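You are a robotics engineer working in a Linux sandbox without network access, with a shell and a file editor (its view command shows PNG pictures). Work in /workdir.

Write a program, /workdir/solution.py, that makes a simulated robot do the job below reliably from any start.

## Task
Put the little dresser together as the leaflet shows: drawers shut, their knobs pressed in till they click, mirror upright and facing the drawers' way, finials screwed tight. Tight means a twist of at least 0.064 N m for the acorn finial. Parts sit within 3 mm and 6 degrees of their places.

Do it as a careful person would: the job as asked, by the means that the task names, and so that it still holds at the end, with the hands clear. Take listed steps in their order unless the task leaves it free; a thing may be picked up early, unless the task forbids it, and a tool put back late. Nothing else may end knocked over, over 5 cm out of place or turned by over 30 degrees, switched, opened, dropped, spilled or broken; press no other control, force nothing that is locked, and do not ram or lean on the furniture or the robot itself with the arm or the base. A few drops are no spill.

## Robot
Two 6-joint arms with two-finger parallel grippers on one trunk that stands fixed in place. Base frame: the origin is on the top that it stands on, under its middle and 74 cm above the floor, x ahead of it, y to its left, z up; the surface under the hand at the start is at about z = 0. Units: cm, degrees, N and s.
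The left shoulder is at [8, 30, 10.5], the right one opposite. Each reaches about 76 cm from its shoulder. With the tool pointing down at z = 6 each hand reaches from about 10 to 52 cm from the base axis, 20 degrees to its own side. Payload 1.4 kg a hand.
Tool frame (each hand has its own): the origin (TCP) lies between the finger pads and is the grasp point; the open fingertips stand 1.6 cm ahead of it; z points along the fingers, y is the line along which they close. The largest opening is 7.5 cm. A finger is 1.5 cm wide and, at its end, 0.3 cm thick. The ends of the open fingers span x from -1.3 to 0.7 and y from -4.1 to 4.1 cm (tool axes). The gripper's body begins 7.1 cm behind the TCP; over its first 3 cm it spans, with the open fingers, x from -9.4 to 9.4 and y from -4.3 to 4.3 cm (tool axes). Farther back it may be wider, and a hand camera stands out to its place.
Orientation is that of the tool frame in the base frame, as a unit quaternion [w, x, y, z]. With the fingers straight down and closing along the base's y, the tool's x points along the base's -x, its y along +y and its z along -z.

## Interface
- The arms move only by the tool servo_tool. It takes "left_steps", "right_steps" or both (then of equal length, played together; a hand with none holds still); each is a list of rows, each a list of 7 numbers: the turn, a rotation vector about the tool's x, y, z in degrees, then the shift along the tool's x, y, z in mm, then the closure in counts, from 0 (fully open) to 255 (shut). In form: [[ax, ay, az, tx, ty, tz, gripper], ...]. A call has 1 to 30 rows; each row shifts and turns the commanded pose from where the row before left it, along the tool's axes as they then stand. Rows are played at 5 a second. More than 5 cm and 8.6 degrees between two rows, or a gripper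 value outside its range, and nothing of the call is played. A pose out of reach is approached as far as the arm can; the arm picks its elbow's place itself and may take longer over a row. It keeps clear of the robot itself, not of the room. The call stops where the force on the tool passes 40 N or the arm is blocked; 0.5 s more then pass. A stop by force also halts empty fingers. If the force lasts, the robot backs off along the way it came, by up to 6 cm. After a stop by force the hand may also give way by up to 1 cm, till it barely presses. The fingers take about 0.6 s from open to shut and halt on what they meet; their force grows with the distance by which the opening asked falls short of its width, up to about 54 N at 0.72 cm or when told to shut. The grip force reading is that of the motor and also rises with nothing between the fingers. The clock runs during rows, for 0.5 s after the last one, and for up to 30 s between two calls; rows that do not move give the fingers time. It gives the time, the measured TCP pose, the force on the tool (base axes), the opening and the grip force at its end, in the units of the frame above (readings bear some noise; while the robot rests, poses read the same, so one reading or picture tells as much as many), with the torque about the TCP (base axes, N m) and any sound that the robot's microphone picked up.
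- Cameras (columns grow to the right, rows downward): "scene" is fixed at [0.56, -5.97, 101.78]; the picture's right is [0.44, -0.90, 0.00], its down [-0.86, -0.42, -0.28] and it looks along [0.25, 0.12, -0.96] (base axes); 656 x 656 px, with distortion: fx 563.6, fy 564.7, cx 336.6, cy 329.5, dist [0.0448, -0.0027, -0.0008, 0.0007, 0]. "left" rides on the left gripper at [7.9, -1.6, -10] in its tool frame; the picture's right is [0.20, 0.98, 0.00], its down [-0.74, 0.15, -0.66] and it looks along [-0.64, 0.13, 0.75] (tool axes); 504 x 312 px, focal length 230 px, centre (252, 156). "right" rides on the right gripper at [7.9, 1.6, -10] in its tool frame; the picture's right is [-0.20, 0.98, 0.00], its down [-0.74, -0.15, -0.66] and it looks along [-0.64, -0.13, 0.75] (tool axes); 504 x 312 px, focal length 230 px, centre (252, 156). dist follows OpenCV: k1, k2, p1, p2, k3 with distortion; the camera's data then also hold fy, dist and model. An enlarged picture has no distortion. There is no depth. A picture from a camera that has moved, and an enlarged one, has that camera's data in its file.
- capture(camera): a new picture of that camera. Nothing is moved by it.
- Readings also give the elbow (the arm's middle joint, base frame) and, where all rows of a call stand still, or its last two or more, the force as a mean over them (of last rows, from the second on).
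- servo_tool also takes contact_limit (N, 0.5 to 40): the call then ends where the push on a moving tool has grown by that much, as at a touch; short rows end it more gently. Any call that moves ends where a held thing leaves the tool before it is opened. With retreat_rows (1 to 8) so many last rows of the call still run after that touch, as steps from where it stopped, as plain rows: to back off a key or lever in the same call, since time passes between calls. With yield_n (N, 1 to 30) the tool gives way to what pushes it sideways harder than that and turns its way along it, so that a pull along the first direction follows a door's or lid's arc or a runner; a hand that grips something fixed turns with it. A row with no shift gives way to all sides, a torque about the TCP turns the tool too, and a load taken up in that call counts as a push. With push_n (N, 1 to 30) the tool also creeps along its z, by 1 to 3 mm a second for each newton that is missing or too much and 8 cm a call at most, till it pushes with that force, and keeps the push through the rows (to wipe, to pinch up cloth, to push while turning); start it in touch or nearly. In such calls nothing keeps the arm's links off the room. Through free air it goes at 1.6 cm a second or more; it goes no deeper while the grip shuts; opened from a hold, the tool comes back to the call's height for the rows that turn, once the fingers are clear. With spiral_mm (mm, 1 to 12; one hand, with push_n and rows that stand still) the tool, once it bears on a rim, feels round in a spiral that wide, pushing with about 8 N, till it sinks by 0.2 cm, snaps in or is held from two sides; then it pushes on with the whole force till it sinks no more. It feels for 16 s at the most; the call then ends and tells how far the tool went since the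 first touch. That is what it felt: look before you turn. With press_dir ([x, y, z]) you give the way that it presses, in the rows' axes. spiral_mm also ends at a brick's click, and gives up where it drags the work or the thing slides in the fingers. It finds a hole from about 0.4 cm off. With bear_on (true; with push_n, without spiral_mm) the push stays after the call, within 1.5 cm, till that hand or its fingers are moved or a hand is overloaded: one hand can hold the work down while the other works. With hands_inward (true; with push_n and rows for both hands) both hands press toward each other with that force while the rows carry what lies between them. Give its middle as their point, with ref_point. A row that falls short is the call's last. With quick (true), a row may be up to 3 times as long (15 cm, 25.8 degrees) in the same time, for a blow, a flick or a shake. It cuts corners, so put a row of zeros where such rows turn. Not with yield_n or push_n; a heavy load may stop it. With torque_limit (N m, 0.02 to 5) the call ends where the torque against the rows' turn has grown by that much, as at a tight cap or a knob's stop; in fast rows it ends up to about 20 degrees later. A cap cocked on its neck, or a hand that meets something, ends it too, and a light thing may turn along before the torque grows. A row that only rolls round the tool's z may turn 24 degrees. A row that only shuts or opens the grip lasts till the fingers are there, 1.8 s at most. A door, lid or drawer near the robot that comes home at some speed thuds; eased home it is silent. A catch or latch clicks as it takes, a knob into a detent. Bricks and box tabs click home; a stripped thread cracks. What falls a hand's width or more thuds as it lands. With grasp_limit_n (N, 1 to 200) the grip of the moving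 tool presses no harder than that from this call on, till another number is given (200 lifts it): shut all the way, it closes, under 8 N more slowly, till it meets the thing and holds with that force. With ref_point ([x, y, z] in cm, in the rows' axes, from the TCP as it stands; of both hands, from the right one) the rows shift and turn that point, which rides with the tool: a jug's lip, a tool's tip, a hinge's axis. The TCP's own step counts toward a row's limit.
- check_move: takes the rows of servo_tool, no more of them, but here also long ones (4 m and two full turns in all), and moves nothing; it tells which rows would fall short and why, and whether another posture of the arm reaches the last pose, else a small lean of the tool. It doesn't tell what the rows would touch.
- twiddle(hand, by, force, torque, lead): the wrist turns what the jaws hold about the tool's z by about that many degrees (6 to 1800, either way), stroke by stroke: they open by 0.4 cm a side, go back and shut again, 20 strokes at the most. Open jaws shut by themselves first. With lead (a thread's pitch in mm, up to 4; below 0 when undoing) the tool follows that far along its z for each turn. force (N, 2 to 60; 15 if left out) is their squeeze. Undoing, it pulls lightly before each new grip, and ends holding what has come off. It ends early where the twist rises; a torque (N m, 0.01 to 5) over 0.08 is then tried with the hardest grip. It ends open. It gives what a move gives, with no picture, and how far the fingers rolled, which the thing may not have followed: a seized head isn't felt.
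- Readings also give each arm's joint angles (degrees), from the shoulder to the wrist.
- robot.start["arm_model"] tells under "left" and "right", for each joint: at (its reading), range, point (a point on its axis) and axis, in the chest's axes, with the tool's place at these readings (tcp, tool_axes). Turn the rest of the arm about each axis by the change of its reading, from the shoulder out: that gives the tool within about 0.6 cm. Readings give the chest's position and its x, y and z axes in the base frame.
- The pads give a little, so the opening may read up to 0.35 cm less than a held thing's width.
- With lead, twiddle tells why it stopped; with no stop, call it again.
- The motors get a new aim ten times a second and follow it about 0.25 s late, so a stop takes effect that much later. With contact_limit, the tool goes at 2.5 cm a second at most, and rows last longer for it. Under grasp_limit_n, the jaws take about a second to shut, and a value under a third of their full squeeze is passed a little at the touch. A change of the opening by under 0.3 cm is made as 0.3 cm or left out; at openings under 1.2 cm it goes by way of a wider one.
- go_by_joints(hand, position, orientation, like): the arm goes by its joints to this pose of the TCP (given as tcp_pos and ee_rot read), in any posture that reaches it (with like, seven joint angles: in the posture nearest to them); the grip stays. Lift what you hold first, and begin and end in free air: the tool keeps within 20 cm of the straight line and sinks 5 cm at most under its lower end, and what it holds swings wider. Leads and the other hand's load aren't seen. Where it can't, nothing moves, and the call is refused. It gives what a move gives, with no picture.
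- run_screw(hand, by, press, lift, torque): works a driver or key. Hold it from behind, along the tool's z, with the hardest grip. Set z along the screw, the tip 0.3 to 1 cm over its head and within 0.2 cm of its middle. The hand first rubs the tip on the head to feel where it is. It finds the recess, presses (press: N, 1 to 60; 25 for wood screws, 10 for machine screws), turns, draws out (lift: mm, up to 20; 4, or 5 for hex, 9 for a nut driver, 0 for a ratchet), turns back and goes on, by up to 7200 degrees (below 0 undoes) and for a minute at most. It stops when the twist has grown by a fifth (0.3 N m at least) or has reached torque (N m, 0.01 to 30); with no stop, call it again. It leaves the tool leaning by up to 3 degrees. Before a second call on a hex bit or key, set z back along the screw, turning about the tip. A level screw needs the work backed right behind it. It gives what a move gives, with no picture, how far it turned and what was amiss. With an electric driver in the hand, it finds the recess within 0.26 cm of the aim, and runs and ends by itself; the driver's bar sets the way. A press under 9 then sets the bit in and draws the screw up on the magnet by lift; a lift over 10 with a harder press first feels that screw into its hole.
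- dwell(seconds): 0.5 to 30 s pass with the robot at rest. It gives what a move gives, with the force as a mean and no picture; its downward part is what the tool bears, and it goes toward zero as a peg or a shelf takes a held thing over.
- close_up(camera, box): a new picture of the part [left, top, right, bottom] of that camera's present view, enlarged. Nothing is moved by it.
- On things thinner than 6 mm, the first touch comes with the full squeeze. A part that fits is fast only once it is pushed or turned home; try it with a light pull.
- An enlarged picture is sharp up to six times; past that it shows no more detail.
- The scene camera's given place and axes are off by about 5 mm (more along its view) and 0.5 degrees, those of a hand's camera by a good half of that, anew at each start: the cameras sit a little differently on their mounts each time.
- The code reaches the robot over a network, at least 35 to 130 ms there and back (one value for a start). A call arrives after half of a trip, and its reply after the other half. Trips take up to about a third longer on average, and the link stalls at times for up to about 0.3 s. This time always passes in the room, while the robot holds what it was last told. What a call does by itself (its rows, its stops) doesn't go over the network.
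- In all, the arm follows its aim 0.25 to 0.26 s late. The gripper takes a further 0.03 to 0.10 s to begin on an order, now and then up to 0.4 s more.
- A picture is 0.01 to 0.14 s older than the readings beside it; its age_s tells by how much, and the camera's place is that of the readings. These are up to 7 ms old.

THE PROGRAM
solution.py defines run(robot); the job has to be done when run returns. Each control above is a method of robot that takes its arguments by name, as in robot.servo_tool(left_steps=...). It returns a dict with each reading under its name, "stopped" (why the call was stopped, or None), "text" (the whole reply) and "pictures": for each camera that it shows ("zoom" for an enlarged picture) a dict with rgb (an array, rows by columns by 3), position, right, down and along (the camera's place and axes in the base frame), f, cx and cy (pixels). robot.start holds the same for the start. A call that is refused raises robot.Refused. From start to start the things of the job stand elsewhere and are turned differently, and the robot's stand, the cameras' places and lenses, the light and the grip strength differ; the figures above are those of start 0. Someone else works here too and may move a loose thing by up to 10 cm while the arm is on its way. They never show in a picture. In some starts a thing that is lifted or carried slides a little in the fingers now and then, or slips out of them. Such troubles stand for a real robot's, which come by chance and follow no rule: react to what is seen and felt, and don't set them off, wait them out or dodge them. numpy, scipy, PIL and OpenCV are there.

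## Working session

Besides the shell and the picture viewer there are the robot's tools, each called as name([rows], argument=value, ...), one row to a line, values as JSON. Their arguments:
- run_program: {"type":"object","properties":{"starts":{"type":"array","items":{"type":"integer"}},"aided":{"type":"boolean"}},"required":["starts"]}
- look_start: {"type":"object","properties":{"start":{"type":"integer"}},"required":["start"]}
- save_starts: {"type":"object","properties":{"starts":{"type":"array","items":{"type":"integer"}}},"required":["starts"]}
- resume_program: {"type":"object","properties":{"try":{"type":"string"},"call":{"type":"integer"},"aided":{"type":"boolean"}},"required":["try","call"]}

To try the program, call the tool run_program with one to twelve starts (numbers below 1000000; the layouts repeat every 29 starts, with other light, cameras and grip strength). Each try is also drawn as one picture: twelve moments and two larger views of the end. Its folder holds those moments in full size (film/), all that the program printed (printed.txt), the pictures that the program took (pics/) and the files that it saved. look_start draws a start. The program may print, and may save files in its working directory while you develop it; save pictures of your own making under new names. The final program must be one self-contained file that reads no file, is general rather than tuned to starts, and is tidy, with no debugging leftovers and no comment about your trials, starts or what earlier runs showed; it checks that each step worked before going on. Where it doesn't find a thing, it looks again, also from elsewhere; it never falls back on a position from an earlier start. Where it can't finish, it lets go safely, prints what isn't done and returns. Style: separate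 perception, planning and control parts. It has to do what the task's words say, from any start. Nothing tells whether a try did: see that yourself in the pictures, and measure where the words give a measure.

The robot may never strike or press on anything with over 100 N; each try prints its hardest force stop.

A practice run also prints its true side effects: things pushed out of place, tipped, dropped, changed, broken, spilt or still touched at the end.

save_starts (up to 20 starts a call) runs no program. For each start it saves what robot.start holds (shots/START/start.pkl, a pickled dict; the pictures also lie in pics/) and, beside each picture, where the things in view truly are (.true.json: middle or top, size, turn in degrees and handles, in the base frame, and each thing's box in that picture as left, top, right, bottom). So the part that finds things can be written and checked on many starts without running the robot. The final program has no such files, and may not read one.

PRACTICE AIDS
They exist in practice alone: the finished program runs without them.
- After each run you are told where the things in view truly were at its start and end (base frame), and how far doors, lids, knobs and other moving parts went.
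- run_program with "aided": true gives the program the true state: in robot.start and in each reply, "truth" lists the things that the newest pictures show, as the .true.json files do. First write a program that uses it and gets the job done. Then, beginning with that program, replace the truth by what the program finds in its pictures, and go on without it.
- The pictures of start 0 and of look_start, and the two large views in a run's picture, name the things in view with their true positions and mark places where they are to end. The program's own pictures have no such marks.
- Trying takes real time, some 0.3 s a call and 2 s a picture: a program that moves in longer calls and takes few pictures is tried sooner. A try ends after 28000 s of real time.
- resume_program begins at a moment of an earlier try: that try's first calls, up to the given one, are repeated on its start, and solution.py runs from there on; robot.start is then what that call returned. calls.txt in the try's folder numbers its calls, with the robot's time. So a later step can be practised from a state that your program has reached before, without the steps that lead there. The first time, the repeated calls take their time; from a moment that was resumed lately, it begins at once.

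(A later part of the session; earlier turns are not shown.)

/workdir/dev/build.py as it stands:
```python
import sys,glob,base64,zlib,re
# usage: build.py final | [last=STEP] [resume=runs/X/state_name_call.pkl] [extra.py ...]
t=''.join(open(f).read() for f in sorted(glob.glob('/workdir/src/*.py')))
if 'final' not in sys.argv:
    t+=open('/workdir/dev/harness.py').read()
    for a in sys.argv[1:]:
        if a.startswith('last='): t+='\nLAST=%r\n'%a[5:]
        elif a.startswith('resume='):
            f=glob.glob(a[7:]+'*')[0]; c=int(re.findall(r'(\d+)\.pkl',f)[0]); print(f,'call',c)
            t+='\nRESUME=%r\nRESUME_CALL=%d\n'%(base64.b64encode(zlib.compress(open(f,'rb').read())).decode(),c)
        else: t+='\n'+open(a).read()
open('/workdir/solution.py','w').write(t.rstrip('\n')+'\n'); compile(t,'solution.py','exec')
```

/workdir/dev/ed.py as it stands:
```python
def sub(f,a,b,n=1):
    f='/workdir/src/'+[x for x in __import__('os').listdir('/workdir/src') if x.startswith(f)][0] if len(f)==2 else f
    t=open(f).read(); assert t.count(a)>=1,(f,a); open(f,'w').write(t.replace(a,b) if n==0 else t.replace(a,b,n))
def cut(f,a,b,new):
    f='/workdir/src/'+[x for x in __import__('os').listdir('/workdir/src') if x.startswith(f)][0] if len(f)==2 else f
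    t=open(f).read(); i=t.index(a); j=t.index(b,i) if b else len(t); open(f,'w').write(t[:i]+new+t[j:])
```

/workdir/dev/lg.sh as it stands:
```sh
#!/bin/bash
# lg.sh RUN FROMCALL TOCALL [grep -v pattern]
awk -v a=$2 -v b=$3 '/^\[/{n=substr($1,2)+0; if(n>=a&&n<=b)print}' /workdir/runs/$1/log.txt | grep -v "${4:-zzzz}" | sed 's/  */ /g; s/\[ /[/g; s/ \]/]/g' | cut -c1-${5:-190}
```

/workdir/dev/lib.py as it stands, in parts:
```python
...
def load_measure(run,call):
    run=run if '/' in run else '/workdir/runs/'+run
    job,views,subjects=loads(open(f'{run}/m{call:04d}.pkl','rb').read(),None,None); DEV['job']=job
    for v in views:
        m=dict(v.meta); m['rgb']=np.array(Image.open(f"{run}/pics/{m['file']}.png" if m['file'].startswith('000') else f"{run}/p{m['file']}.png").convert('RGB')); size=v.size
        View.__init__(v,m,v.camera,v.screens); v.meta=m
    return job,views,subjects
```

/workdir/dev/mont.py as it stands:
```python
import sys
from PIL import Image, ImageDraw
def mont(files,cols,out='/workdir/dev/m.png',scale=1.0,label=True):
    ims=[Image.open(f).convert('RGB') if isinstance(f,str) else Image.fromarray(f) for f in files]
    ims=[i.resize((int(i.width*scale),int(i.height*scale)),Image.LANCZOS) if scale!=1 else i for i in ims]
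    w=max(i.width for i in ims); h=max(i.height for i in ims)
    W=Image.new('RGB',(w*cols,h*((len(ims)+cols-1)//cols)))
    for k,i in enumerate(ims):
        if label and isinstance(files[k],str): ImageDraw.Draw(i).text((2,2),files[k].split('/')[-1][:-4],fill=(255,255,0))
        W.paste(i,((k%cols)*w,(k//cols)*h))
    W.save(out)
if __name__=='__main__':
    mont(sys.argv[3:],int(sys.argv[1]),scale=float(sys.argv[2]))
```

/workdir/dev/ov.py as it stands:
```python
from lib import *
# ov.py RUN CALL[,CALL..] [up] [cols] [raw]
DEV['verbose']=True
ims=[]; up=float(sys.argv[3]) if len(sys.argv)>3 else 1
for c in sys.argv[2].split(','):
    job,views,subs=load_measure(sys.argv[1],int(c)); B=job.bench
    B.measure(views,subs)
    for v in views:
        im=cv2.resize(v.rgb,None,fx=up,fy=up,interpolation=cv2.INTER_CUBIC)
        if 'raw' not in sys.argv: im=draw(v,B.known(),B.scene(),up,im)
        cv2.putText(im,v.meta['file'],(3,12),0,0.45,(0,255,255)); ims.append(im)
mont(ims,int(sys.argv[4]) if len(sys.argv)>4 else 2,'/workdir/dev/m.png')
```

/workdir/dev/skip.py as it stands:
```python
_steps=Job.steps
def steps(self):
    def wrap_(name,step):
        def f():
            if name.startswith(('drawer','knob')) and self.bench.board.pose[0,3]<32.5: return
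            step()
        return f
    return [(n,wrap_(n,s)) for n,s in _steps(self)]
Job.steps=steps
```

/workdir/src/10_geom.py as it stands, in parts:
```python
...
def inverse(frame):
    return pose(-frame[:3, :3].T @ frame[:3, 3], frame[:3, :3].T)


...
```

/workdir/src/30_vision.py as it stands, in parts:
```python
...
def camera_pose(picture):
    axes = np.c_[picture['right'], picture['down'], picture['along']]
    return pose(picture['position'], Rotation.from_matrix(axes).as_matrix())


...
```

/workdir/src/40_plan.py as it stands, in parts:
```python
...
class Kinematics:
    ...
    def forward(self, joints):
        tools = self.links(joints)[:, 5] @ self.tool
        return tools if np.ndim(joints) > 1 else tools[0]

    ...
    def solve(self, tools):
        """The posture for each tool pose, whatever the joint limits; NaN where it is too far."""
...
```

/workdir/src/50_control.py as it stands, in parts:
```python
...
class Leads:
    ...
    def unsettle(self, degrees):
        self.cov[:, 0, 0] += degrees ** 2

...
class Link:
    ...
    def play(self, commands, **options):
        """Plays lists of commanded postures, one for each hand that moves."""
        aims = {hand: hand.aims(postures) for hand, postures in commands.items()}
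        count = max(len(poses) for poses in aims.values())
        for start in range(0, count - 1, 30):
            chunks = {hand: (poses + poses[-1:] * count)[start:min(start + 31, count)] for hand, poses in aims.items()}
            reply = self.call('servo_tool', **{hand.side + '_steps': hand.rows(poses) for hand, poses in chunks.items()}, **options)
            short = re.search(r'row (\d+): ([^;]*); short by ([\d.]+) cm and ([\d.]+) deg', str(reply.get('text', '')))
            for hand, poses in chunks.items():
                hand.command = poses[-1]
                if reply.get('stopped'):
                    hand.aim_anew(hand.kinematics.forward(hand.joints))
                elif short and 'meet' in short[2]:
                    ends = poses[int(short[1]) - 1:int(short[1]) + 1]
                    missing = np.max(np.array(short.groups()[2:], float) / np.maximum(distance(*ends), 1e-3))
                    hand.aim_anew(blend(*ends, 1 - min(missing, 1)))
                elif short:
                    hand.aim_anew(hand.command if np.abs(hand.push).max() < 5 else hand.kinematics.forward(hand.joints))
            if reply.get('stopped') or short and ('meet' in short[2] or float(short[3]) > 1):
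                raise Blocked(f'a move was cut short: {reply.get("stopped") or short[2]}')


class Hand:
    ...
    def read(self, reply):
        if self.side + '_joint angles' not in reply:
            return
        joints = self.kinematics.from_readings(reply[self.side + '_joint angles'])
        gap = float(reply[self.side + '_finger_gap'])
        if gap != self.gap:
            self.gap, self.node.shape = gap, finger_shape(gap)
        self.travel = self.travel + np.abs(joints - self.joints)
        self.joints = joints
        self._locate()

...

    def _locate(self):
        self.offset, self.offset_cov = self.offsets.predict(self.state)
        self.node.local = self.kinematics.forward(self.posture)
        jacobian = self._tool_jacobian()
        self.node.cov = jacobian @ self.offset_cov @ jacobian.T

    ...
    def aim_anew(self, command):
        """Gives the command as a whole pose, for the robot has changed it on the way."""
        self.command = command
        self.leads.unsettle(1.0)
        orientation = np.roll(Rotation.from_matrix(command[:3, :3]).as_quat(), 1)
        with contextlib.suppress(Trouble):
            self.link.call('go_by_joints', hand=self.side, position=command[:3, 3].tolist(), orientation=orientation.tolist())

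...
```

View /workdir/dev/m.png

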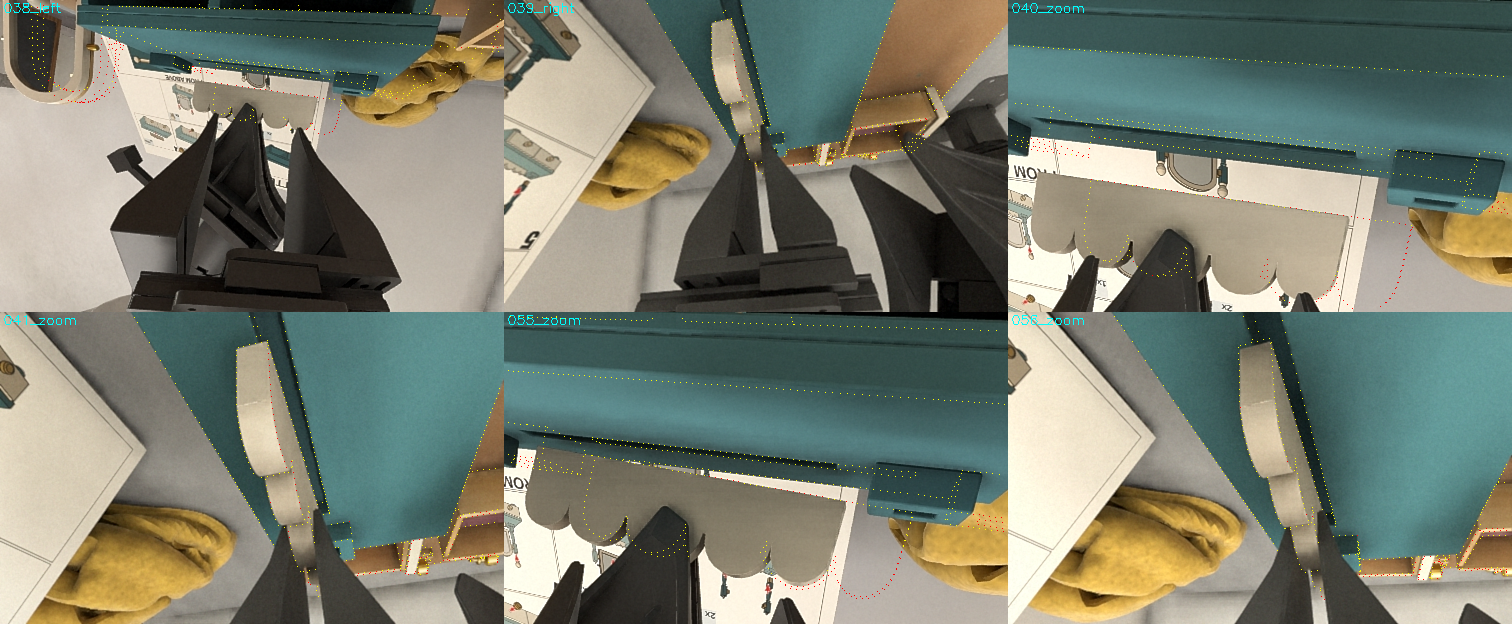

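```bash
cd /workdir; for r in 019_start0 019_start5 022_start0 022_start5 023_start0 023_start5 023_start17; do echo -n "$r: "; grep travel runs/$r/log.txt | sed 's/.*left \[//; s/\].*//' | awk '{m=0; for(i=1;i<=NF;i++){a=$i<0?-$i:$i; if(a>m)m=a}; printf "%.1f ", m}'; echo; done; sed -n 30,42p runs/023_start0/calls.txt; cd dev; cat > t23.py <<'E'
from lib import *
job,views,subs=load_measure('023_start0',41); L,R=job.link.hands
for v in views:
    h=L if v.camera is L.camera else R
    read=h.kinematics.forward(h.joints); tool=camera_pose(v.meta)@inverse(h.camera.local)
    print(v.meta['file'],v.meta.get('age_s'),'joints',h.joints,'from picture',h.kinematics.solve(tool),'cmd',h.kinematics.solve(h.command),'off',h.offset,'leads',h.leads.values.T)
E
python3 t23.py
```

```text
019_start0: 0.7 0.7 0.8 1.2 0.6 1.7 0.3 0.7 
019_start5: 0.5 0.3 1.7 0.6 0.2 1.5 0.4 1.1 1.5 
022_start0: 3.5 0.7 5.0 3.6 5.6 
022_start5: 3.1 4.0 2.5 4.0 1.9 4.7 3.0 5.5 1.2 
023_start0: 3.3 0.7 1.1 5.0 0.6 4.0 
023_start5: 3.1 4.2 2.7 4.2 3.5 4.6 3.5 4.3 4.7 
023_start17: 4.0 0.8 4.7 3.3 3.4 
30 51.2 s close_up
31 53.9 s servo_tool
32 55.8 s servo_tool
33 57.8 s servo_tool
34 62.8 s servo_tool
35 69.6 s servo_tool
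36 70.8 s servo_tool
37 74.3 s servo_tool
38 74.5 s capture
39 74.6 s capture
40 74.7 s close_up
41 74.8 s close_up
42 78.5 s servo_tool
038_left 0.103 joints [-54.2 -28.6  50.1 -77.8  23.6  13. ] from picture [-53.77 -29.37  51.1  -78.07  23.32  12.98] cmd [-54.27 -29.04  51.   -79.26  24.36  13.7 ] off [-5.42 -1.66  2.62 -2.4   3.95  4.35] leads [[ 0.29  0.58 -0.13 -0.4  -0.02 -0.02]
 [ 0.39  1.    1.    1.02  0.78  0.74]]
039_right 0.099 joints [ 44.8  33.1 -29.7 -23.   17.5  38.5] from picture [ 45.04  33.3  -29.94 -23.15  17.32  38.36] cmd [ 45.12  33.92 -28.51 -22.35  17.63  38.05] off [ 0.7  -1.09  1.31  0.24  0.21  2.72] leads [[-0.04 -0.03  0.3  -0.17  0.3   0.17]
 [ 0.37  0.83  0.85  0.81  0.82  0.73]]
040_zoom 0.09 joints [-54.2 -28.6  50.1 -77.8  23.6  13. ] from picture [-53.78 -29.4   51.12 -78.08  23.37  13.  ] cmd [-54.27 -29.04  51.   -79.26  24.36  13.7 ] off [-5.42 -1.66  2.62 -2.4   3.95  4.35] leads [[ 0.29  0.58 -0.13 -0.4  -0.02 -0.02]
 [ 0.39  1.    1.    1.02  0.78  0.74]]
041_zoom 0.096 joints [ 44.8  33.1 -29.7 -23.   17.5  38.5] from picture [ 45.04  33.3  -29.92 -23.16  17.32  38.36] cmd [ 45.12  33.92 -28.51 -22.35  17.63  38.05] off [ 0.7  -1.09  1.31  0.24  0.21  2.72] leads [[-0.04 -0.03  0.3  -0.17  0.3   0.17]
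 [ 0.37  0.83  0.85  0.81  0.82  0.73]]
```

```bash
cd /workdir/dev; python3 - <<'E'
from ed import *
sub('50','_locate()','locate()',0); sub('50','def _locate(','def locate(') if '_locate(' in open('/workdir/src/50_control.py').read() else None
sub('50','''                hand.command = poses[-1]
''','''                hand.command = poses[-1]
                hand.locate()
''')
sub('50','''        self.leads.unsettle(1.0)
''','''        self.locate()
        self.leads.unsettle(1.0)
''')
E
grep -n "locate" ../src/*.py; cd ..; python3 dev/build.py dev/skip.py
```

```text
../src/50_control.py:126:                hand.locate()
../src/50_control.py:175:        self.locate()
../src/50_control.py:187:    def locate(self):
../src/50_control.py:206:        self.locate()
../src/50_control.py:243:        self.locate()
```

run_program(starts=[0,5,17])

```text
start 0: the program ran to its end; ended at 304 s after 203 calls; force stops 0; side effects: none; picture: runs/024_start0/film.png
truly, at the start (base frame, cm): little teal chest middle [26.8, 3.8, 4.9], turned -90.0 degrees; little drawer middle [21.5, 24.2, 2.8], turned -90.0 degrees; little drawer middle [35.0, 24.3, 2.8], turned -90.0 degrees; scalloped rail middle [26.4, -19.7, 2.4], turned -90.0 degrees; mirror post middle [19.3, -14.3, 8.4], turned -90.0 degrees; mirror post middle [19.4, -20.3, 8.4], turned 90.0 degrees; arched mirror middle [34.4, -19.7, 7.8], turned -90.0 degrees; brass drawer knob middle [20.7, 35.3, 2.4], turned -90.0 degrees; brass drawer knob middle [28.7, 35.3, 2.4], turned -90.0 degrees; acorn finial middle [16.5, -26.1, 1.8], turned 158.0 degrees; acorn finial middle [29.7, -29.8, 1.8], turned 124.0 degrees; yellow t-shirt middle [58.9, 20.6, 3.5], its own corners (two of the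 hem, then the upper outer ends) [[61.3, 14.6, 0.1], [56.6, 19.7, 0.1], [60.0, 31.2, 0.1], [62.8, 23.0, 0.1]], the middle of its top edge [61.0, 22.2, 7.7], 17% lying open; dresser leaflet middle [58.4, -11.0, 13.3], turned -90.0 degrees; dresser project board middle [28.7, 3.8, 1.4], turned -90.0 degrees
truly, at the end (base frame, cm): little teal chest middle [35.0, 3.7, 4.9], turned -90.0 degrees; little drawer middle [21.5, 24.2, 2.8], turned -90.0 degrees; little drawer middle [35.0, 24.3, 2.8], turned -90.0 degrees; scalloped rail middle [37.0, 3.7, 8.9], turned -90.0 degrees; mirror post middle [37.1, 12.0, 15.0], turned -90.0 degrees; mirror post middle [37.0, -4.7, 15.0], turned 91.0 degrees; arched mirror middle [34.4, -19.7, 7.8], turned -90.0 degrees; brass drawer knob middle [28.7, 35.3, 2.4], turned -90.0 degrees; acorn finial middle [16.5, -26.1, 1.8], turned 158.0 degrees; acorn finial middle [29.7, -29.8, 1.8], turned 124.0 degrees; dresser project board middle [28.7, 3.8, 1.4], turned -90.0 degrees; dresser leaflet middle [58.4, -11.0, 13.3], turned -90.0 degrees; yellow t-shirt middle [58.9, 20.6, 3.5], its own corners (two of the hem, then the upper outer ends) [[61.3, 14.6, 0.1], [56.6, 19.7, 0.1], [60.0, 31.2, 0.1], [62.8, 23.0, 0.1]], the middle of its top edge [61.0, 22.2, 7.7], 17% lying open
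[203 304s] end pics 78 cpu 22 wall 528

start 5: the program ran to its end; ended at 336 s after 211 calls; force stops 0; side effects: mini drawer0 is still touched; mini knob1 is still touched; picture: runs/024_start5/film.png
truly, at the start (base frame, cm): little teal chest middle [31.2, 1.8, 4.9], turned -84.0 degrees; little drawer middle [28.0, 20.3, 2.8], turned -92.0 degrees; little drawer middle [41.5, 19.9, 2.8], turned -92.0 degrees; scalloped rail middle [31.3, -23.7, 2.4], turned -92.0 degrees; mirror post middle [24.4, -18.1, 8.4], turned -92.0 degrees; mirror post middle [23.4, -23.6, 8.3], turned 88.0 degrees; arched mirror middle [39.3, -24.0, 7.8], turned -92.0 degrees; brass drawer knob middle [27.8, 31.4, 2.4], turned -92.0 degrees; brass drawer knob middle [35.7, 31.2, 2.4], turned -92.0 degrees; acorn finial middle [17.8, -29.3, 1.3], turned -119.0 degrees; acorn finial middle [30.7, -37.2, 1.3], turned -106.0 degrees; yellow t-shirt middle [63.9, 15.6, 3.5], its own corners (two of the hem, then the upper outer ends) [[66.3, 9.6, 0.1], [61.6, 14.7, 0.1], [65.0, 26.2, 0.1], [67.8, 18.0, 0.1]], the middle of its top edge [66.0, 17.2, 7.7], 17% lying open; dresser project board middle [34.5, -0.4, 1.4], turned -92.0 degrees; dresser leaflet middle [63.0, -14.7, 13.3], turned -89.0 degrees; armchair leaflet middle [49.5, -26.6, -21.2], turned 0.0 degrees
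truly, at the end (base frame, cm): little teal chest middle [37.1, 0.9, 4.9], turned -85.0 degrees; little drawer middle [36.2, -4.4, 4.6], turned -85.0 degrees; little drawer middle [35.2, 6.1, 4.6], turned -85.0 degrees; scalloped rail middle [30.6, -22.9, 2.4], turned -89.0 degrees; mirror post middle [23.6, -16.6, 8.4], turned -90.0 degrees; mirror post middle [22.8, -22.6, 8.3], turned 90.0 degrees; arched mirror middle [38.6, -22.8, 7.8], turned -90.0 degrees; brass drawer knob middle [24.0, 29.4, 2.2], turned -38.0 degrees; brass drawer knob middle [29.3, -4.9, 5.4], turned -92.0 degrees; acorn finial middle [16.9, -29.6, 1.4], turned -139.0 degrees; acorn finial middle [30.6, -37.2, 1.3], turned -104.0 degrees; dresser project board middle [32.9, 0.6, 1.4], turned -90.0 degrees; dresser leaflet middle [63.0, -14.7, 13.3], turned -89.0 degrees; yellow t-shirt middle [63.9, 15.6, 3.5], its own corners (two of the hem, then the upper outer ends) [[66.3, 9.6, 0.1], [61.6, 14.7, 0.1], [65.0, 26.2, 0.1], [67.8, 18.0, 0.1]], the middle of its top edge [66.0, 17.2, 7.7], 17% lying open; armchair leaflet middle [49.5, -26.6, -21.2], turned 0.0 degrees
[209 335s] FAILED knob0 Blocked('a move was cut short: the arm would meet the other arm')
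[209 335s] end pics 81 cpu 28 wall 714

start 17: the program ran to its end; ended at 284 s after 190 calls; force stops 0; side effects: none; picture: runs/024_start17/film.png
truly, at the start (base frame, cm): little teal chest middle [27.0, 1.1, 4.9], turned -18.0 degrees; little drawer middle [23.7, 19.3, 2.8], turned -91.0 degrees; little drawer middle [37.2, 19.1, 2.8], turned -91.0 degrees; scalloped rail middle [27.7, -24.8, 2.4], turned -91.0 degrees; mirror post middle [20.8, -19.2, 8.4], turned -91.0 degrees; arched mirror middle [35.7, -24.9, 7.8], turned -91.0 degrees; brass drawer knob middle [23.2, 30.3, 2.4], turned -91.0 degrees; brass drawer knob middle [31.2, 30.2, 2.4], turned -91.0 degrees; acorn finial middle [12.6, -21.1, 1.2], turned 139.0 degrees; acorn finial middle [29.4, -13.1, 1.8], turned -109.0 degrees; dresser leaflet middle [57.6, -18.3, 13.3], turned -90.0 degrees; yellow t-shirt middle [58.9, 15.6, 3.5], its own corners (two of the hem, then the upper outer ends) [[61.3, 9.6, 0.1], [56.6, 14.7, 0.1], [60.0, 26.2, 0.1], [62.8, 18.0, 0.1]], the middle of its top edge [61.0, 17.2, 7.7], 17% lying open; dresser project board middle [30.5, -1.3, 1.4], turned -91.0 degrees
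truly, at the end (base frame, cm): little teal chest middle [35.2, -1.5, 4.9], turned -90.0 degrees; little drawer middle [23.7, 19.3, 2.8], turned -91.0 degrees; little drawer middle [37.2, 19.1, 2.8], turned -91.0 degrees; scalloped rail middle [37.2, -1.6, 8.9], turned -90.0 degrees; mirror post middle [37.3, 6.7, 15.0], turned -91.0 degrees; mirror post middle [37.2, -9.8, 15.0], turned 91.0 degrees; arched mirror middle [35.7, -24.9, 7.8], turned -91.0 degrees; brass drawer knob middle [23.2, 30.3, 2.4], turned -91.0 degrees; brass drawer knob middle [31.2, 30.2, 2.4], turned -91.0 degrees; acorn finial middle [12.6, -21.1, 1.2], turned 139.0 degrees; dresser project board middle [30.5, -1.3, 1.4], turned -91.0 degrees; dresser leaflet middle [57.6, -18.3, 13.3], turned -90.0 degrees; yellow t-shirt middle [58.9, 15.6, 3.5], its own corners (two of the hem, then the upper outer ends) [[61.3, 9.6, 0.1], [56.6, 14.7, 0.1], [60.0, 26.2, 0.1], [62.8, 18.0, 0.1]], the middle of its top edge [61.0, 17.2, 7.7], 17% lying open
[190 283s] end pics 74 cpu 19 wall 501
```

```bash
cd /workdir; dev/lg.sh 024_start5 120 212 'measure\|near limit' 175
```

```text
[120 194s] check drawer in -0.32 aside [0.13 0. 0.09] turn [1.4 -0.2 -0.]
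[121 196s] glide left want [0.84 0.35 -0.35 0.07 0.2 -0.8] left [0.12 -0.04 0.03 -0.02 -0.01 -0.31] err [0.07 0.03 0.01]
[122 200s] press left [1.5 -0.1 -0.] (0.15, 14, 0) moved [1.22 -0.15 0.06] turned [-0.5 -1. 0.1]
[124 200s] check drawer in 1.34 aside [-0. 0. 0.09] turn [0.9 -0.2 0.1]
[126 204s] glide left want [3.94 2.91 -3.74 1.38 -0.67 -3.95] left [-0.02 0.16 -0.21 0.09 0.12 -0.2] err [0.06 -0.04 0.01]
[127 206s] glide left want [4.14 3.77 -4.91 1.19 0.13 -4.36] left [0.08 0.38 -0.46 0.01 -0.19 -0.31] err [0.13 -0.17 -0.04]
[129 206s] check drawer in 6.51 aside [-0.07 0. 0.07] turn [0.2 0.1 0.2]
[131 209s] gap left 3.0599999999999996 None -> 3.06 0.0
[132 212s] glide left want [-9.88 -11.49 8.14 -7.99 22.32 7.39] left [-0.04 0.13 0.15 0.01 -0.19 -0.05] err [-0.08 0.03 -0.16]
[136 212s] check drawer in 6.53 aside [-0.02 0. 0.15] turn [0.5 -0.1 0.1]
[137 215s] glide left want [-5.21 -1.88 1.82 2.23 0.52 5.21] left [-0.03 -0.04 0.05 -0.05 -0.16 -0.07] err [-0.05 -0.03 -0.02]
[138 218s] gap left 0 15 -> 0.0 44.8
[139 220s] glide left want [-0.03 1.68 5.57 -7.59 -0.16 -0.27] left [0.09 0.13 0.02 -0.27 0.05 0.03] err [0.08 -0.05 -0.07]
[140 223s] glide left want [6.83 3.04 -3.11 -2.78 -1.24 -7.13] left [-0.06 0.39 -0.58 0.19 0.04 0.31] err [0.05 -0.2 0.05]
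[141 226s] press left [3. -0.1 -0.] () moved [0.18 -0.11 0.14] turned [-0.2 -0.1 -0.]
[146 226s] check drawer in 9.60 aside [-0.04 -0. 0.1] turn [-0.4 -0. -0.]
[147 230s] glide left want [-2.46 -2.18 -3.3 6.75 0.54 2.78] left [-0.38 0.06 -0.2 0.39 0.33 0.95] err [-0.17 -0.03 0.07]
[149 233s] glide right want [0. -0.44 -3.89 4.33 0. -0.] left [-0.1 -0.36 0.07 -0.45 -0.1 0.02] err [0.18 -0.01 0.26]
[149 233s] == knob0
[149 233s] take knob left z [0.77 -0.02 -0.64] x [-0.64 0.02 -0.77] depth 1.25 score 7.51
[150 235s] gap left 3.4 None -> 3.4 0.0
[152 244s] travel left to [30.79 31.44 5.69] q [7. -40. 68. -78. -6. -5.] left [0.23 1.44 -0.35 -0.51 -0.38 0.31] cpu 0.1
[155 248s] glide left want [-0.12 9.25 -1.45 -5.76 -0.59 -0.66] left [-0.48 -1.49 -0.22 0.13 0.48 0.27] err [0.23 -0.08 0.73]
[157 250s] glide left want [-1.14 5.29 -0.58 -6.17 1.32 0.75] left [0.18 0.15 0.06 0.1 -0.41 -0.38] err [-0.08 -0.01 -0.13]
[158 251s] glide left want [0.18 0.15 0.06 0.1 -0.41 -0.38] left [-0.13 -0.26 0.05 0.01 -0.23 -0.28] err [0.01 -0.11 0.08]
[159 252s] gap left 0 54 -> 1.96 58.3
[160 255s] glide left want [0. -4.15 -5.9 10.05 -0. -0.] left [-0.6 -0.63 -2.79 -4.25 -0.41 0.11] err [2.98 -0.11 3.08]
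[162 265s] REPLY ['left hand out of reach, approached as far as the arm can: row 14 (row 14: the arm would meet the other arm; short by 2.1 cm and 3.0 degrees)'] None []
[163 266s] AIM ANEW left [-6.95 12.01 19.1 -4.87 0.89 10.63] -> [-0.08 0. 1.66 0.97 0.72 0.03]
[165 278s] travel right to [27.24 -30.2 19.02] q [0. -28. 22. -24. 0. 0.] left [0.58 0.71 -1.05 0.23 -0.14 -0.38] cpu 0.5
[166 281s] travel left to [23.08 -5.74 6.42] q [-78. 17. 18. -50. 47. 69.] left [-0.39 0.76 0.86 1.66 0.78 1.28] cpu 0.9
[167 286s] travel right to [32.77 -5.52 11.6] q [38. 23. -12. -18. 13. 18.] left [-0.11 -0.31 0.31 -0.19 -0.21 0.8] cpu 0.0
[169 289s] glide right want [1.39 -1.6 6.62 -4.52 0.58 1.66] left [0.56 0.06 0.51 0.21 0.14 -0.27] err [-0.53 0.11 -0.23]
[170 292s] press right [-0. -0. -14.] () moved [0.09 -0.05 -0.01] turned [0.2 -1.1 -0.3]
[174 292s] check knob in -1.32 aside [0.75 -0. 0.55] turn [-0.6 1.6 -1.3]
[175 294s] glide left want [1.11 -0.42 2.94 -4.06 1.19 -3.24] left [0.65 -0.3 0.65 -0.71 0.62 -1.28] err [0.54 0.43 0.03]
[176 296s] glide left want [0.65 -0.3 0.65 -0.71 0.62 -1.28] left [0.66 0.13 0.01 0.32 0.61 -0.22] err [0.52 0.42 -0.02]
[177 297s] glide left want [0.66 0.13 0.01 0.32 0.61 -0.22] left [0.66 -0.07 0.01 0.23 0.62 -0.11] err [0.53 0.36 0.12]
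[179 297s] check knob in -0.84 aside [0.43 -0. -0.21] turn [0.7 0.1 -0.6]
[180 299s] glide left want [0.77 -0.1 -0.32 0.73 0.23 -0.28] left [0.58 0. -0.13 0.56 0.65 0.25] err [0.48 0.36 0.11]
[181 300s] glide left want [0.58 0. -0.13 0.56 0.65 0.25] left [0.47 0. -0.03 0.56 0.76 0.17] err [0.42 0.4 0.08]
[182 301s] glide left want [0.47 0. -0.03 0.56 0.76 0.17] left [0.36 0.1 -0.03 0.35 0.87 -0.33] err [0.4 0.36 0.05]
[184 301s] check knob in -0.73 aside [0.38 -0. -0.23] turn [0.4 1.1 -0.6]
[185 303s] glide left want [0.22 -0.2 0.3 -0.08 1.18 -0.4] left [0.22 -0.21 0.21 -0.19 1.25 -0.32] err [0.42 0.26 0.24]
[186 305s] glide left want [0.22 -0.21 0.21 -0.19 1.25 -0.32] left [0.11 -0.1 0.21 -0.42 1.25 -0.32] err [0.37 0.15 0.19]
[187 306s] glide left want [0.11 -0.1 0.21 -0.42 1.25 -0.32] left [0.11 0.01 0.01 -0.01 1.25 0.2] err [0.35 0.16 0.18]
[189 306s] check knob in -0.73 aside [0.23 -0. -0.27] turn [0.4 1.3 -0.2]
[190 309s] glide left want [0.97 -0.07 0.3 -1.43 1.01 -1.39] left [1.04 0.04 0. -0.88 1.15 0.02] err [0.97 0.16 0.24]
[191 312s] press left [2. -0.1 -0.] (0.15, 14, np.int64(0)) moved [0.1 0.06 -0.07] turned [0.7 1.3 -1.4]
[192 316s] press left [2. -0.1 -0.] (0.35, 14, np.int64(1)) moved [0.7 0.01 0.13] turned [-0.1 1.1 -0.3]
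[193 320s] press left [2. -0.1 -0.] (0.6, 14, 1) moved [0.04 0.19 0.07] turned [-0.5 0.7 -0.1]
[195 320s] check knob in 0.28 aside [-0.34 -0. -0.35] turn [0.6 0.5 -0.4]
[199 324s] check knob in 0.25 aside [-0.32 -0. -0.34] turn [0.8 0.7 0.8]
[199 324s] force 5 [] [-13.3, 2.1, 3.0] [1.1, -0.9, 14.2]
[202 327s] check knob in 0.56 aside [-0.38 -0. -0.29] turn [-0.2 0.7 0.7]
[202 327s] force 8 [] [-10.8, 0.0, -0.3] [3.2, -1.3, 15.0]
[205 330s] check knob in 1.16 aside [-0.76 0. -0.29] turn [-1.9 0.5 0.9]
[205 330s] force 11 [] [-11.2, 1.6, 1.2] [7.8, 3.0, 16.4]
[208 333s] check knob in 2.57 aside [-0.77 0. 0.08] turn [-2.7 -2.2 0.2]
[208 333s] force 14 [] [-12.2, -4.6, -0.9] [5.8, 0.4, 15.8]
[209 335s] REPLY ['left hand out of reach, approached as far as the arm can: row 1 (row 1: the arm would meet the other arm; short by 2.0 cm and 3.0 degrees)', 'right hand out
[209 335s] AIM ANEW left [2.11 0. -0.54 -3.74 7.72 0.03] -> [1.04 0. 0. -3.16 5.89 0.]
[209 335s] AIM ANEW right [1.49 3.04 3.19 5.91 1.96 -1.22] -> [0.88 2.82 2.83 4.73 0. 0.]
[209 335s] FAILED knob0 Blocked('a move was cut short: the arm would meet the other arm')
[209 335s] Traceback (most recent call last):
[209 335s] end pics 81 cpu 28 wall 714
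```

```bash
cd /workdir; dev/lg.sh 024_start0 12 212 'measure\|near limit\|glide\|gap' 130
```

```text
[12 26s] take chest left z [0. -0. -1.] x [0.02 1. -0.] depth 1.0 score 2.53
[14 28s] travel left to [36.3 12.87 13.48] q [-35. 22. -14. -8. -0. -55.] left [0.01 -0.14 0.28 -0.15 0.07 0.07] cpu 0.0
[24 39s] == drawer0
[24 39s] == drawer1
[24 39s] == knob0
[24 39s] == knob1
[24 39s] == rail
[24 39s] take rail right z [-0. 0.42 -0.91] x [0. -0.91 -0.42] depth 0.7 score 6.61
[27 49s] travel right to [25.47 -20.14 9.72] q [20. -17. 34. -27. 23. 68.] left [0.24 -0.07 -0.05 -0.06 0.56 0.29] cpu 0.1
[34 63s] travel left to [27.39 30.05 19.64] q [0. -28. 22. -24. 0. 0.] left [0.03 1.05 -0.09 0.09 -0.14 0.27] cpu 0.0
[36 71s] travel right to [36.26 3.76 13.4] q [45. 32. -27. -23. 17. 41.] left [0.09 0.59 -0.27 0.11 -0.89 0.39] cpu 0.1
[37 75s] travel left to [25.79 4.34 15.16] q [-50. -30. 49. -79. -4. -2.] left [0.12 -0.27 0.33 -0.54 -0.26 -0.25] cpu 0.0
[41 75s] check rail in -1.93 aside [-0.04 0.02 0.] turn [-0.9 0.5 0.4]
[46 82s] check rail in -0.64 aside [-0.33 0.43 -0.] turn [6.6 2.5 0.1]
[51 86s] check rail in -0.62 aside [-0.22 0.25 0.] turn [6.1 2.3 -0.2]
[56 90s] check rail in -0.61 aside [-0.12 0.13 0.] turn [5.8 2. -0.3]
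[58 96s] press right [-0.4 -0.4 -2.] (0, 12, 0.5) moved [-0.1 0. -0.04] turned [0.8 -0.7 0.]
[60 96s] check rail in -0.24 aside [-0.15 0.12 -0.] turn [6.7 2.7 -0.1]
[61 100s] press right [0. -0. -2.] (0.15, 14, np.int64(1)) moved [-0.13 -0.05 -0.18] turned [0.4 -1. 0.1]
[62 104s] press right [0. -0. -2.] (0.35, 14, 1) moved [-0.06 0.04 -0.13] turned [0.6 -0.7 0.]
[63 107s] press right [0. -0. -2.] (0.6, 14, 1) moved [0.07 0.06 0.07] turned [0.8 -0.6 -0.]
[65 107s] check rail in 0.04 aside [-0.26 0.01 0.] turn [0.8 1. -0.1]
[71 113s] check rail in -0.38 aside [-0.05 0.22 0.] turn [6.1 1.8 -0.]
[73 119s] press right [-0.4 -0.4 -2.] (0, 12, 0.5) moved [-0.12 -0.02 -0.04] turned [0.8 -0.8 0.]
[75 119s] check rail in -0.24 aside [-0.04 0.14 0.] turn [7. 2.7 -0.]
[76 123s] press right [0. -0. -2.] (0.15, 14, np.int64(1)) moved [-0.24 -0.21 -0.54] turned [-0.1 -0.7 -0.]
[77 127s] press right [0. -0. -2.] (0.35, 14, 1) moved [-0.07 0.04 -0.26] turned [-0.4 -0.4 0.]
[79 127s] check rail in 0.62 aside [0.06 -0.04 -0.] turn [0.7 -0.7 0.1]
[82 132s] press right [0. -0. -3.] (0.15, 10, 0.0) moved [-0.22 0.21 0.] turned [-0.3 -0.6 0.2]
[84 132s] check rail in 0.85 aside [-0.05 -0.04 -0.] turn [0.6 0.1 0.1]
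[90 138s] check rail in 0.86 aside [-0.02 -0.01 0.] turn [0. 0.1 0.]
[90 138s] == post0
[90 138s] take post right z [-0. 0.71 -0.71] x [0. -0.71 -0.71] depth 0.3 score 6.74
[92 145s] travel right to [18.63 -17.61 16.] q [18. -36. 36. -17. 42. 66.] left [0.09 0.48 0.39 -0.02 0.8 -0.36] cpu 0.1
[100 159s] travel left to [27.74 29.87 19.1] q [0. -28. 22. -24. 0. 0.] left [0.26 -0.44 -0.24 0.49 0.07 -0.16] cpu 0.0
[101 164s] travel right to [36.12 12.43 23.29] q [48. 41. -57. -20. 28. 32.] left [-0.46 0.23 1.69 -0.86 0.21 0.46] cpu 0.1
[102 167s] travel left to [32.98 21.24 8.27] q [-1. -4. 33. -47. -28. 10.] left [-0.22 0.59 -0.34 -0.02 -0.57 -0.07] cpu 0.0
[106 167s] check post in -2.28 aside [0.08 -0.28 0.] turn [0.2 0. 0.4]
[111 175s] check post in -0.14 aside [-0.22 -0.06 0.] turn [3.8 4. 0.6]
[116 179s] check post in -0.22 aside [-0.08 0.17 0.] turn [3.7 4. 0.]
[121 183s] check post in -0.51 aside [-0.09 0.14 0.] turn [4. 3.8 -0.]
[123 190s] press right [-0.4 -0.4 -2.] (0, 12, 0.5) moved [-0.03 -0. -0.21] turned [-0.3 0.3 0.1]
[125 190s] check post in 0.91 aside [0. 0.02 0.] turn [3.7 3.7 -0.1]
[126 194s] press right [-0. -0. -2.] (0.15, 14, np.int64(1)) moved [-0.25 -0.02 -0.05] turned [-0.4 -0.1 0.1]
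[128 194s] check post in 0.99 aside [0.05 -0.06 0.] turn [0.1 -0.3 0.]
[131 201s] press right [0. 0. -3.] (0.15, 10, 0.0) moved [-0.22 0.12 -0.04] turned [0.1 -0.3 -0.]
[133 201s] check post in 1.94 aside [0.01 -0.03 -0.] turn [0.3 -0.2 0.2]
[139 207s] check post in 1.94 aside [0. -0.01 0.] turn [-0.2 -0.1 0.4]
[139 207s] == post1
[139 207s] take post right z [-0. 0.64 -0.77] x [0. -0.77 -0.64] depth 0.3 score 6.73
[141 214s] travel right to [18.9 -24.48 16.72] q [-8. -46. 36. -3. 40. 100.] left [-0.54 1.57 -0.41 0.64 0.44 0.59] cpu 0.0
[149 231s] travel right to [35.83 -5.05 23.12] q [30. 13. -20. -17. 34. 52.] left [-0.44 0.69 0.58 -0.31 -0.27 0.38] cpu 0.1
[151 243s] travel left to [32.06 -0.55 13.41] q [-51. -12. 47. -98. 14. 41.] left [-0.32 -0.14 0.26 -0.54 1.16 0.25] cpu 0.6
[155 243s] check post in -2.29 aside [-0.23 -0.19 0.] turn [-0.4 -0.6 0.4]
[160 249s] check post in -0.19 aside [-0.22 -0.02 0.] turn [-3.3 -3.8 -0.1]
[165 253s] check post in -0.73 aside [-0.15 0.12 0.] turn [-4.4 -4.1 0.1]
[167 259s] press right [-0.4 -0.4 -2.] (0, 12, 0.5) moved [-0.01 -0.05 -0.02] turned [0.5 -0.9 0.]
[169 259s] check post in -0.10 aside [-0.17 0.19 0.] turn [-4.8 -4.3 -0.2]
[170 263s] press right [0. 0. -2.] (0.15, 14, np.int64(1)) moved [-0.11 0.06 -0.] turned [0.9 -0.7 -0.]
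[171 267s] press right [0. 0. -2.] (0.35, 14, 1) moved [0.11 -0.09 0.04] turned [0.8 -0.8 -0.3]
[172 271s] press right [0. 0. -2.] (0.6, 14, 1) moved [0.09 -0.09 -0.02] turned [0.6 -1.2 -0.2]
[174 271s] check post in -0.03 aside [-0.06 0.22 0.] turn [-0.9 -0.6 -0.1]
[180 277s] check post in -0.79 aside [-0.06 0.42 0.] turn [-4.8 -3.9 -0.4]
[185 281s] check post in -0.73 aside [-0.14 0.1 0.] turn [-4.1 -4.3 -0.]
[187 287s] press right [-0.4 -0.4 -2.] (0, 12, 0.5) moved [0.13 -0.16 -0.4] turned [-0.1 0.2 -0.2]
[189 287s] check post in 0.71 aside [-0.03 0.04 0.] turn [-3.8 -4. -0.1]
[190 291s] press right [0. 0. -2.] (0.15, 14, np.int64(1)) moved [-0.03 0.03 -0.19] turned [0.2 0.4 -0.3]
[192 291s] check post in 1.14 aside [-0.06 -0.21 0.] turn [0.6 -0.3 -1.]
[195 298s] press right [0. 0. -3.] (0.15, 10, 0.0) moved [-0.05 0.05 -0.11] turned [0.1 0.6 -0.2]
[197 298s] check post in 1.94 aside [-0.04 -0.19 0.] turn [0.6 0.2 -0.2]
[203 304s] check post in 1.92 aside [-0. 0. -0.] turn [0.2 0.1 -0.3]
[203 304s] end pics 78 cpu 22 wall 528
```

```bash
cd /workdir; dev/lg.sh 024_start17 12 212 'measure\|near limit\|glide\|gap\|travel' 110 | grep -v "==" | awk '{$2=""; print}' | sed 's/ turned.*//; s/np.int64//' | paste - - | cut -c1-200; cd dev; python3 ov.py 024_start5 174,189 1.0 3
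```

```text
[13  take rail right z [0. 0.42 -0.91] x [-0.01 -0.91 -0.42] depth 0.7 score 6.65	[29  check rail in -1.79 aside [0. 0.61 0.] turn [0. -0.3 1.]
[34  check rail in -0.28 aside [0.12 0.26 -0.] turn [6. 1.6 -0.3]	[38  check rail in -0.50 aside [-0.22 0.06 -0.] turn [5.9 1.9 0.2]
[40  press right [-0.4 -0.4 -2.] (0, 12, 0.5) moved [-0.03 0.01 0.06]	[42  check rail in -0.34 aside [-0.22 0.1 -0.] turn [7.3 2.8 0.1]
[43  press right [0. 0. -2.] (0.15, 14, (1)) moved [-0.34 -0.2 -0.86]	[45  check rail in 0.58 aside [0.05 -0.04 -0.] turn [0.3 0.1 -0.]
[48  press right [0. 0. -3.] (0.15, 10, 0.0) moved [-0.16 -0. -0.41]	[50  check rail in 0.81 aside [0.05 -0.03 0.] turn [0.5 -0.1 -0.1]
[56  check rail in 0.82 aside [0.03 -0.01 -0.] turn [0.5 0. 0.1]	[56  take post right z [0. 0.71 -0.71] x [-0. -0.71 -0.71] depth 0.3 score 6.65
[71  check post in -1.80 aside [0.37 0.27 -0.] turn [0.1 0.1 0.3]	[76  check post in -0.33 aside [-0.07 0.02 -0.] turn [3.9 3.9 0.2]
[81  check post in -0.56 aside [-0.18 0.08 -0.] turn [4. 4.3 -0.1]	[83  press right [-0.4 -0.4 -2.] (0, 12, 0.5) moved [0.02 -0.24 -0.35]
[85  check post in 0.13 aside [0.08 -0.01 -0.] turn [4.4 4.1 -0.1]	[86  press right [0. 0. -2.] (0.15, 14, (1)) moved [-0.31 -0.26 0.19]
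[87  press right [0. 0. -2.] (0.35, 14, 1) moved [0.06 -0.06 -0.01]	[88  press right [0. 0. -2.] (0.6, 14, 1) moved [0.23 0.26 -0.45]
[90  check post in 0.52 aside [0.09 -0.01 -0.] turn [0.2 -0.4 -0.]	[93  press right [0. 0. -3.] (0.15, 10, 0.0) moved [-0.2 0.03 -0.18]
[95  check post in 1.93 aside [0.06 -0.03 -0.] turn [0.3 -0.2 -0.2]	[101  check post in 1.93 aside [0.01 -0.01 -0.] turn [0.1 0.3 0.1]
[101  take post right z [0.71 -0. -0.71] x [-0.71 0. -0.71] depth 1.0 score 6.08	[116  check post in -1.66 aside [0.35 0.14 -0.] turn [-1.1 0.2 -1.1]
[121  check post in -0.43 aside [0.03 -0.14 -0.] turn [-3.9 -4. 0.1]	[126  check post in -0.66 aside [-0.17 0.21 -0.] turn [-4.3 -4.1 0.]
[128  press right [-0.4 -0.4 -2.] (0, 12, 0.5) moved [0.04 0.01 -0.04]	[130  check post in 0.02 aside [-0.12 0.13 -0.] turn [-4.3 -4.5 -0.]
[131  press right [0. 0. -2.] (0.15, 14, (1)) moved [-0.04 -0. -0.03]	[132  press right [0. 0. -2.] (0.35, 14, 1) moved [0.03 0.02 0.02]
[133  press right [0. 0. -2.] (0.6, 14, 1) moved [0.07 -0.01 0.]	[135  check post in 0.04 aside [-0.16 0.23 -0.] turn [-0.9 -0.3 -0.3]
[140  check post in -0.63 aside [-0.05 0.15 -0.] turn [-3.8 -3.8 -0.3]	[142  press right [-0.4 -0.4 -2.] (0, 12, 0.5) moved [-0.05 -0.07 -0.05]
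[144  check post in 0.01 aside [-0.06 0.13 -0.] turn [-4.9 -4.6 -0.]	[145  press right [0. 0. -2.] (0.15, 14, (1)) moved [-0.09 0.04 -0.05]
[146  press right [0. 0. -2.] (0.35, 14, 1) moved [0.03 -0.04 -0.02]	[147  press right [0. 0. -2.] (0.6, 14, 1) moved [0.29 0.16 0.02]
[149  check post in 0.01 aside [-0.27 0.37 -0.] turn [-1.2 -0.4 -0.3]	[154  check post in -0.65 aside [-0.06 0.25 -0.] turn [-4.2 -3.9 -0.2]
[157  check post in -0.54 aside [-0.09 0.19 -0.] turn [-4.2 -4.1 -0.2]	[159  press right [-0.4 -0.4 -2.] (0, 12, 0.5) moved [0.11 -0.07 0.05]
[161  check post in 0.02 aside [0.03 -0.05 -0.] turn [-4.1 -4.3 -0.]	[162  press right [0. -0. -2.] (0.15, 14, (1)) moved [-0.09 0.13 -0.01]
[163  press right [0. -0. -2.] (0.35, 14, 1) moved [0.08 -0.07 -0.03]	[164  press right [0. -0. -2.] (0.6, 14, 1) moved [0.19 0.04 -0.03]
[166  check post in 0.03 aside [-0.1 0.1 -0.] turn [-1. -0.5 -0.5]	[172  check post in -0.58 aside [-0.14 0.16 -0.] turn [-4.2 -4. -0.2]
[174  press right [-0.4 -0.4 -2.] (0, 12, 0.5) moved [-0.45 -0.41 -0.41]	[176  check post in 0.42 aside [0.18 -0.03 -0.] turn [-3.8 -3.9 0.8]
[177  press right [0. -0. -2.] (0.15, 14, (1)) moved [-0.22 -0.04 -0.73]	[179  check post in 1.10 aside [0.16 -0.06 -0.] turn [0.6 0.3 -0.1]
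[182  press right [0. -0. -3.] (0.15, 10, 0.0) moved [0. -0.01 -0.]	[184  check post in 1.95 aside [-0. -0. -0.] turn [-0.1 -0.2 -0.1]
[190  check post in 1.96 aside [0. -0. -0.] turn [-0.1 -0.3 -0.1]	[190  end pics 74 cpu 19 wall 501
[0 0s]   measure 4 knob ev 0.71/336 mv 0.23/2.5 drawer ev 0.68/368 mv 0.13/0.7 chest ev 0.70/591 mv 0.14/0.5 hands 0.13/0.6 0.24/0.6 cpu 1.3
[0 0s]   measure 2 knob ev 0.60/337 mv 0.04/0.3 drawer ev 0.77/217 mv 0.06/0.0 chest ev 0.87/277 mv 0.06/0.0 hands 0.04/0.1 0.02/0.0 cpu 0.6
```

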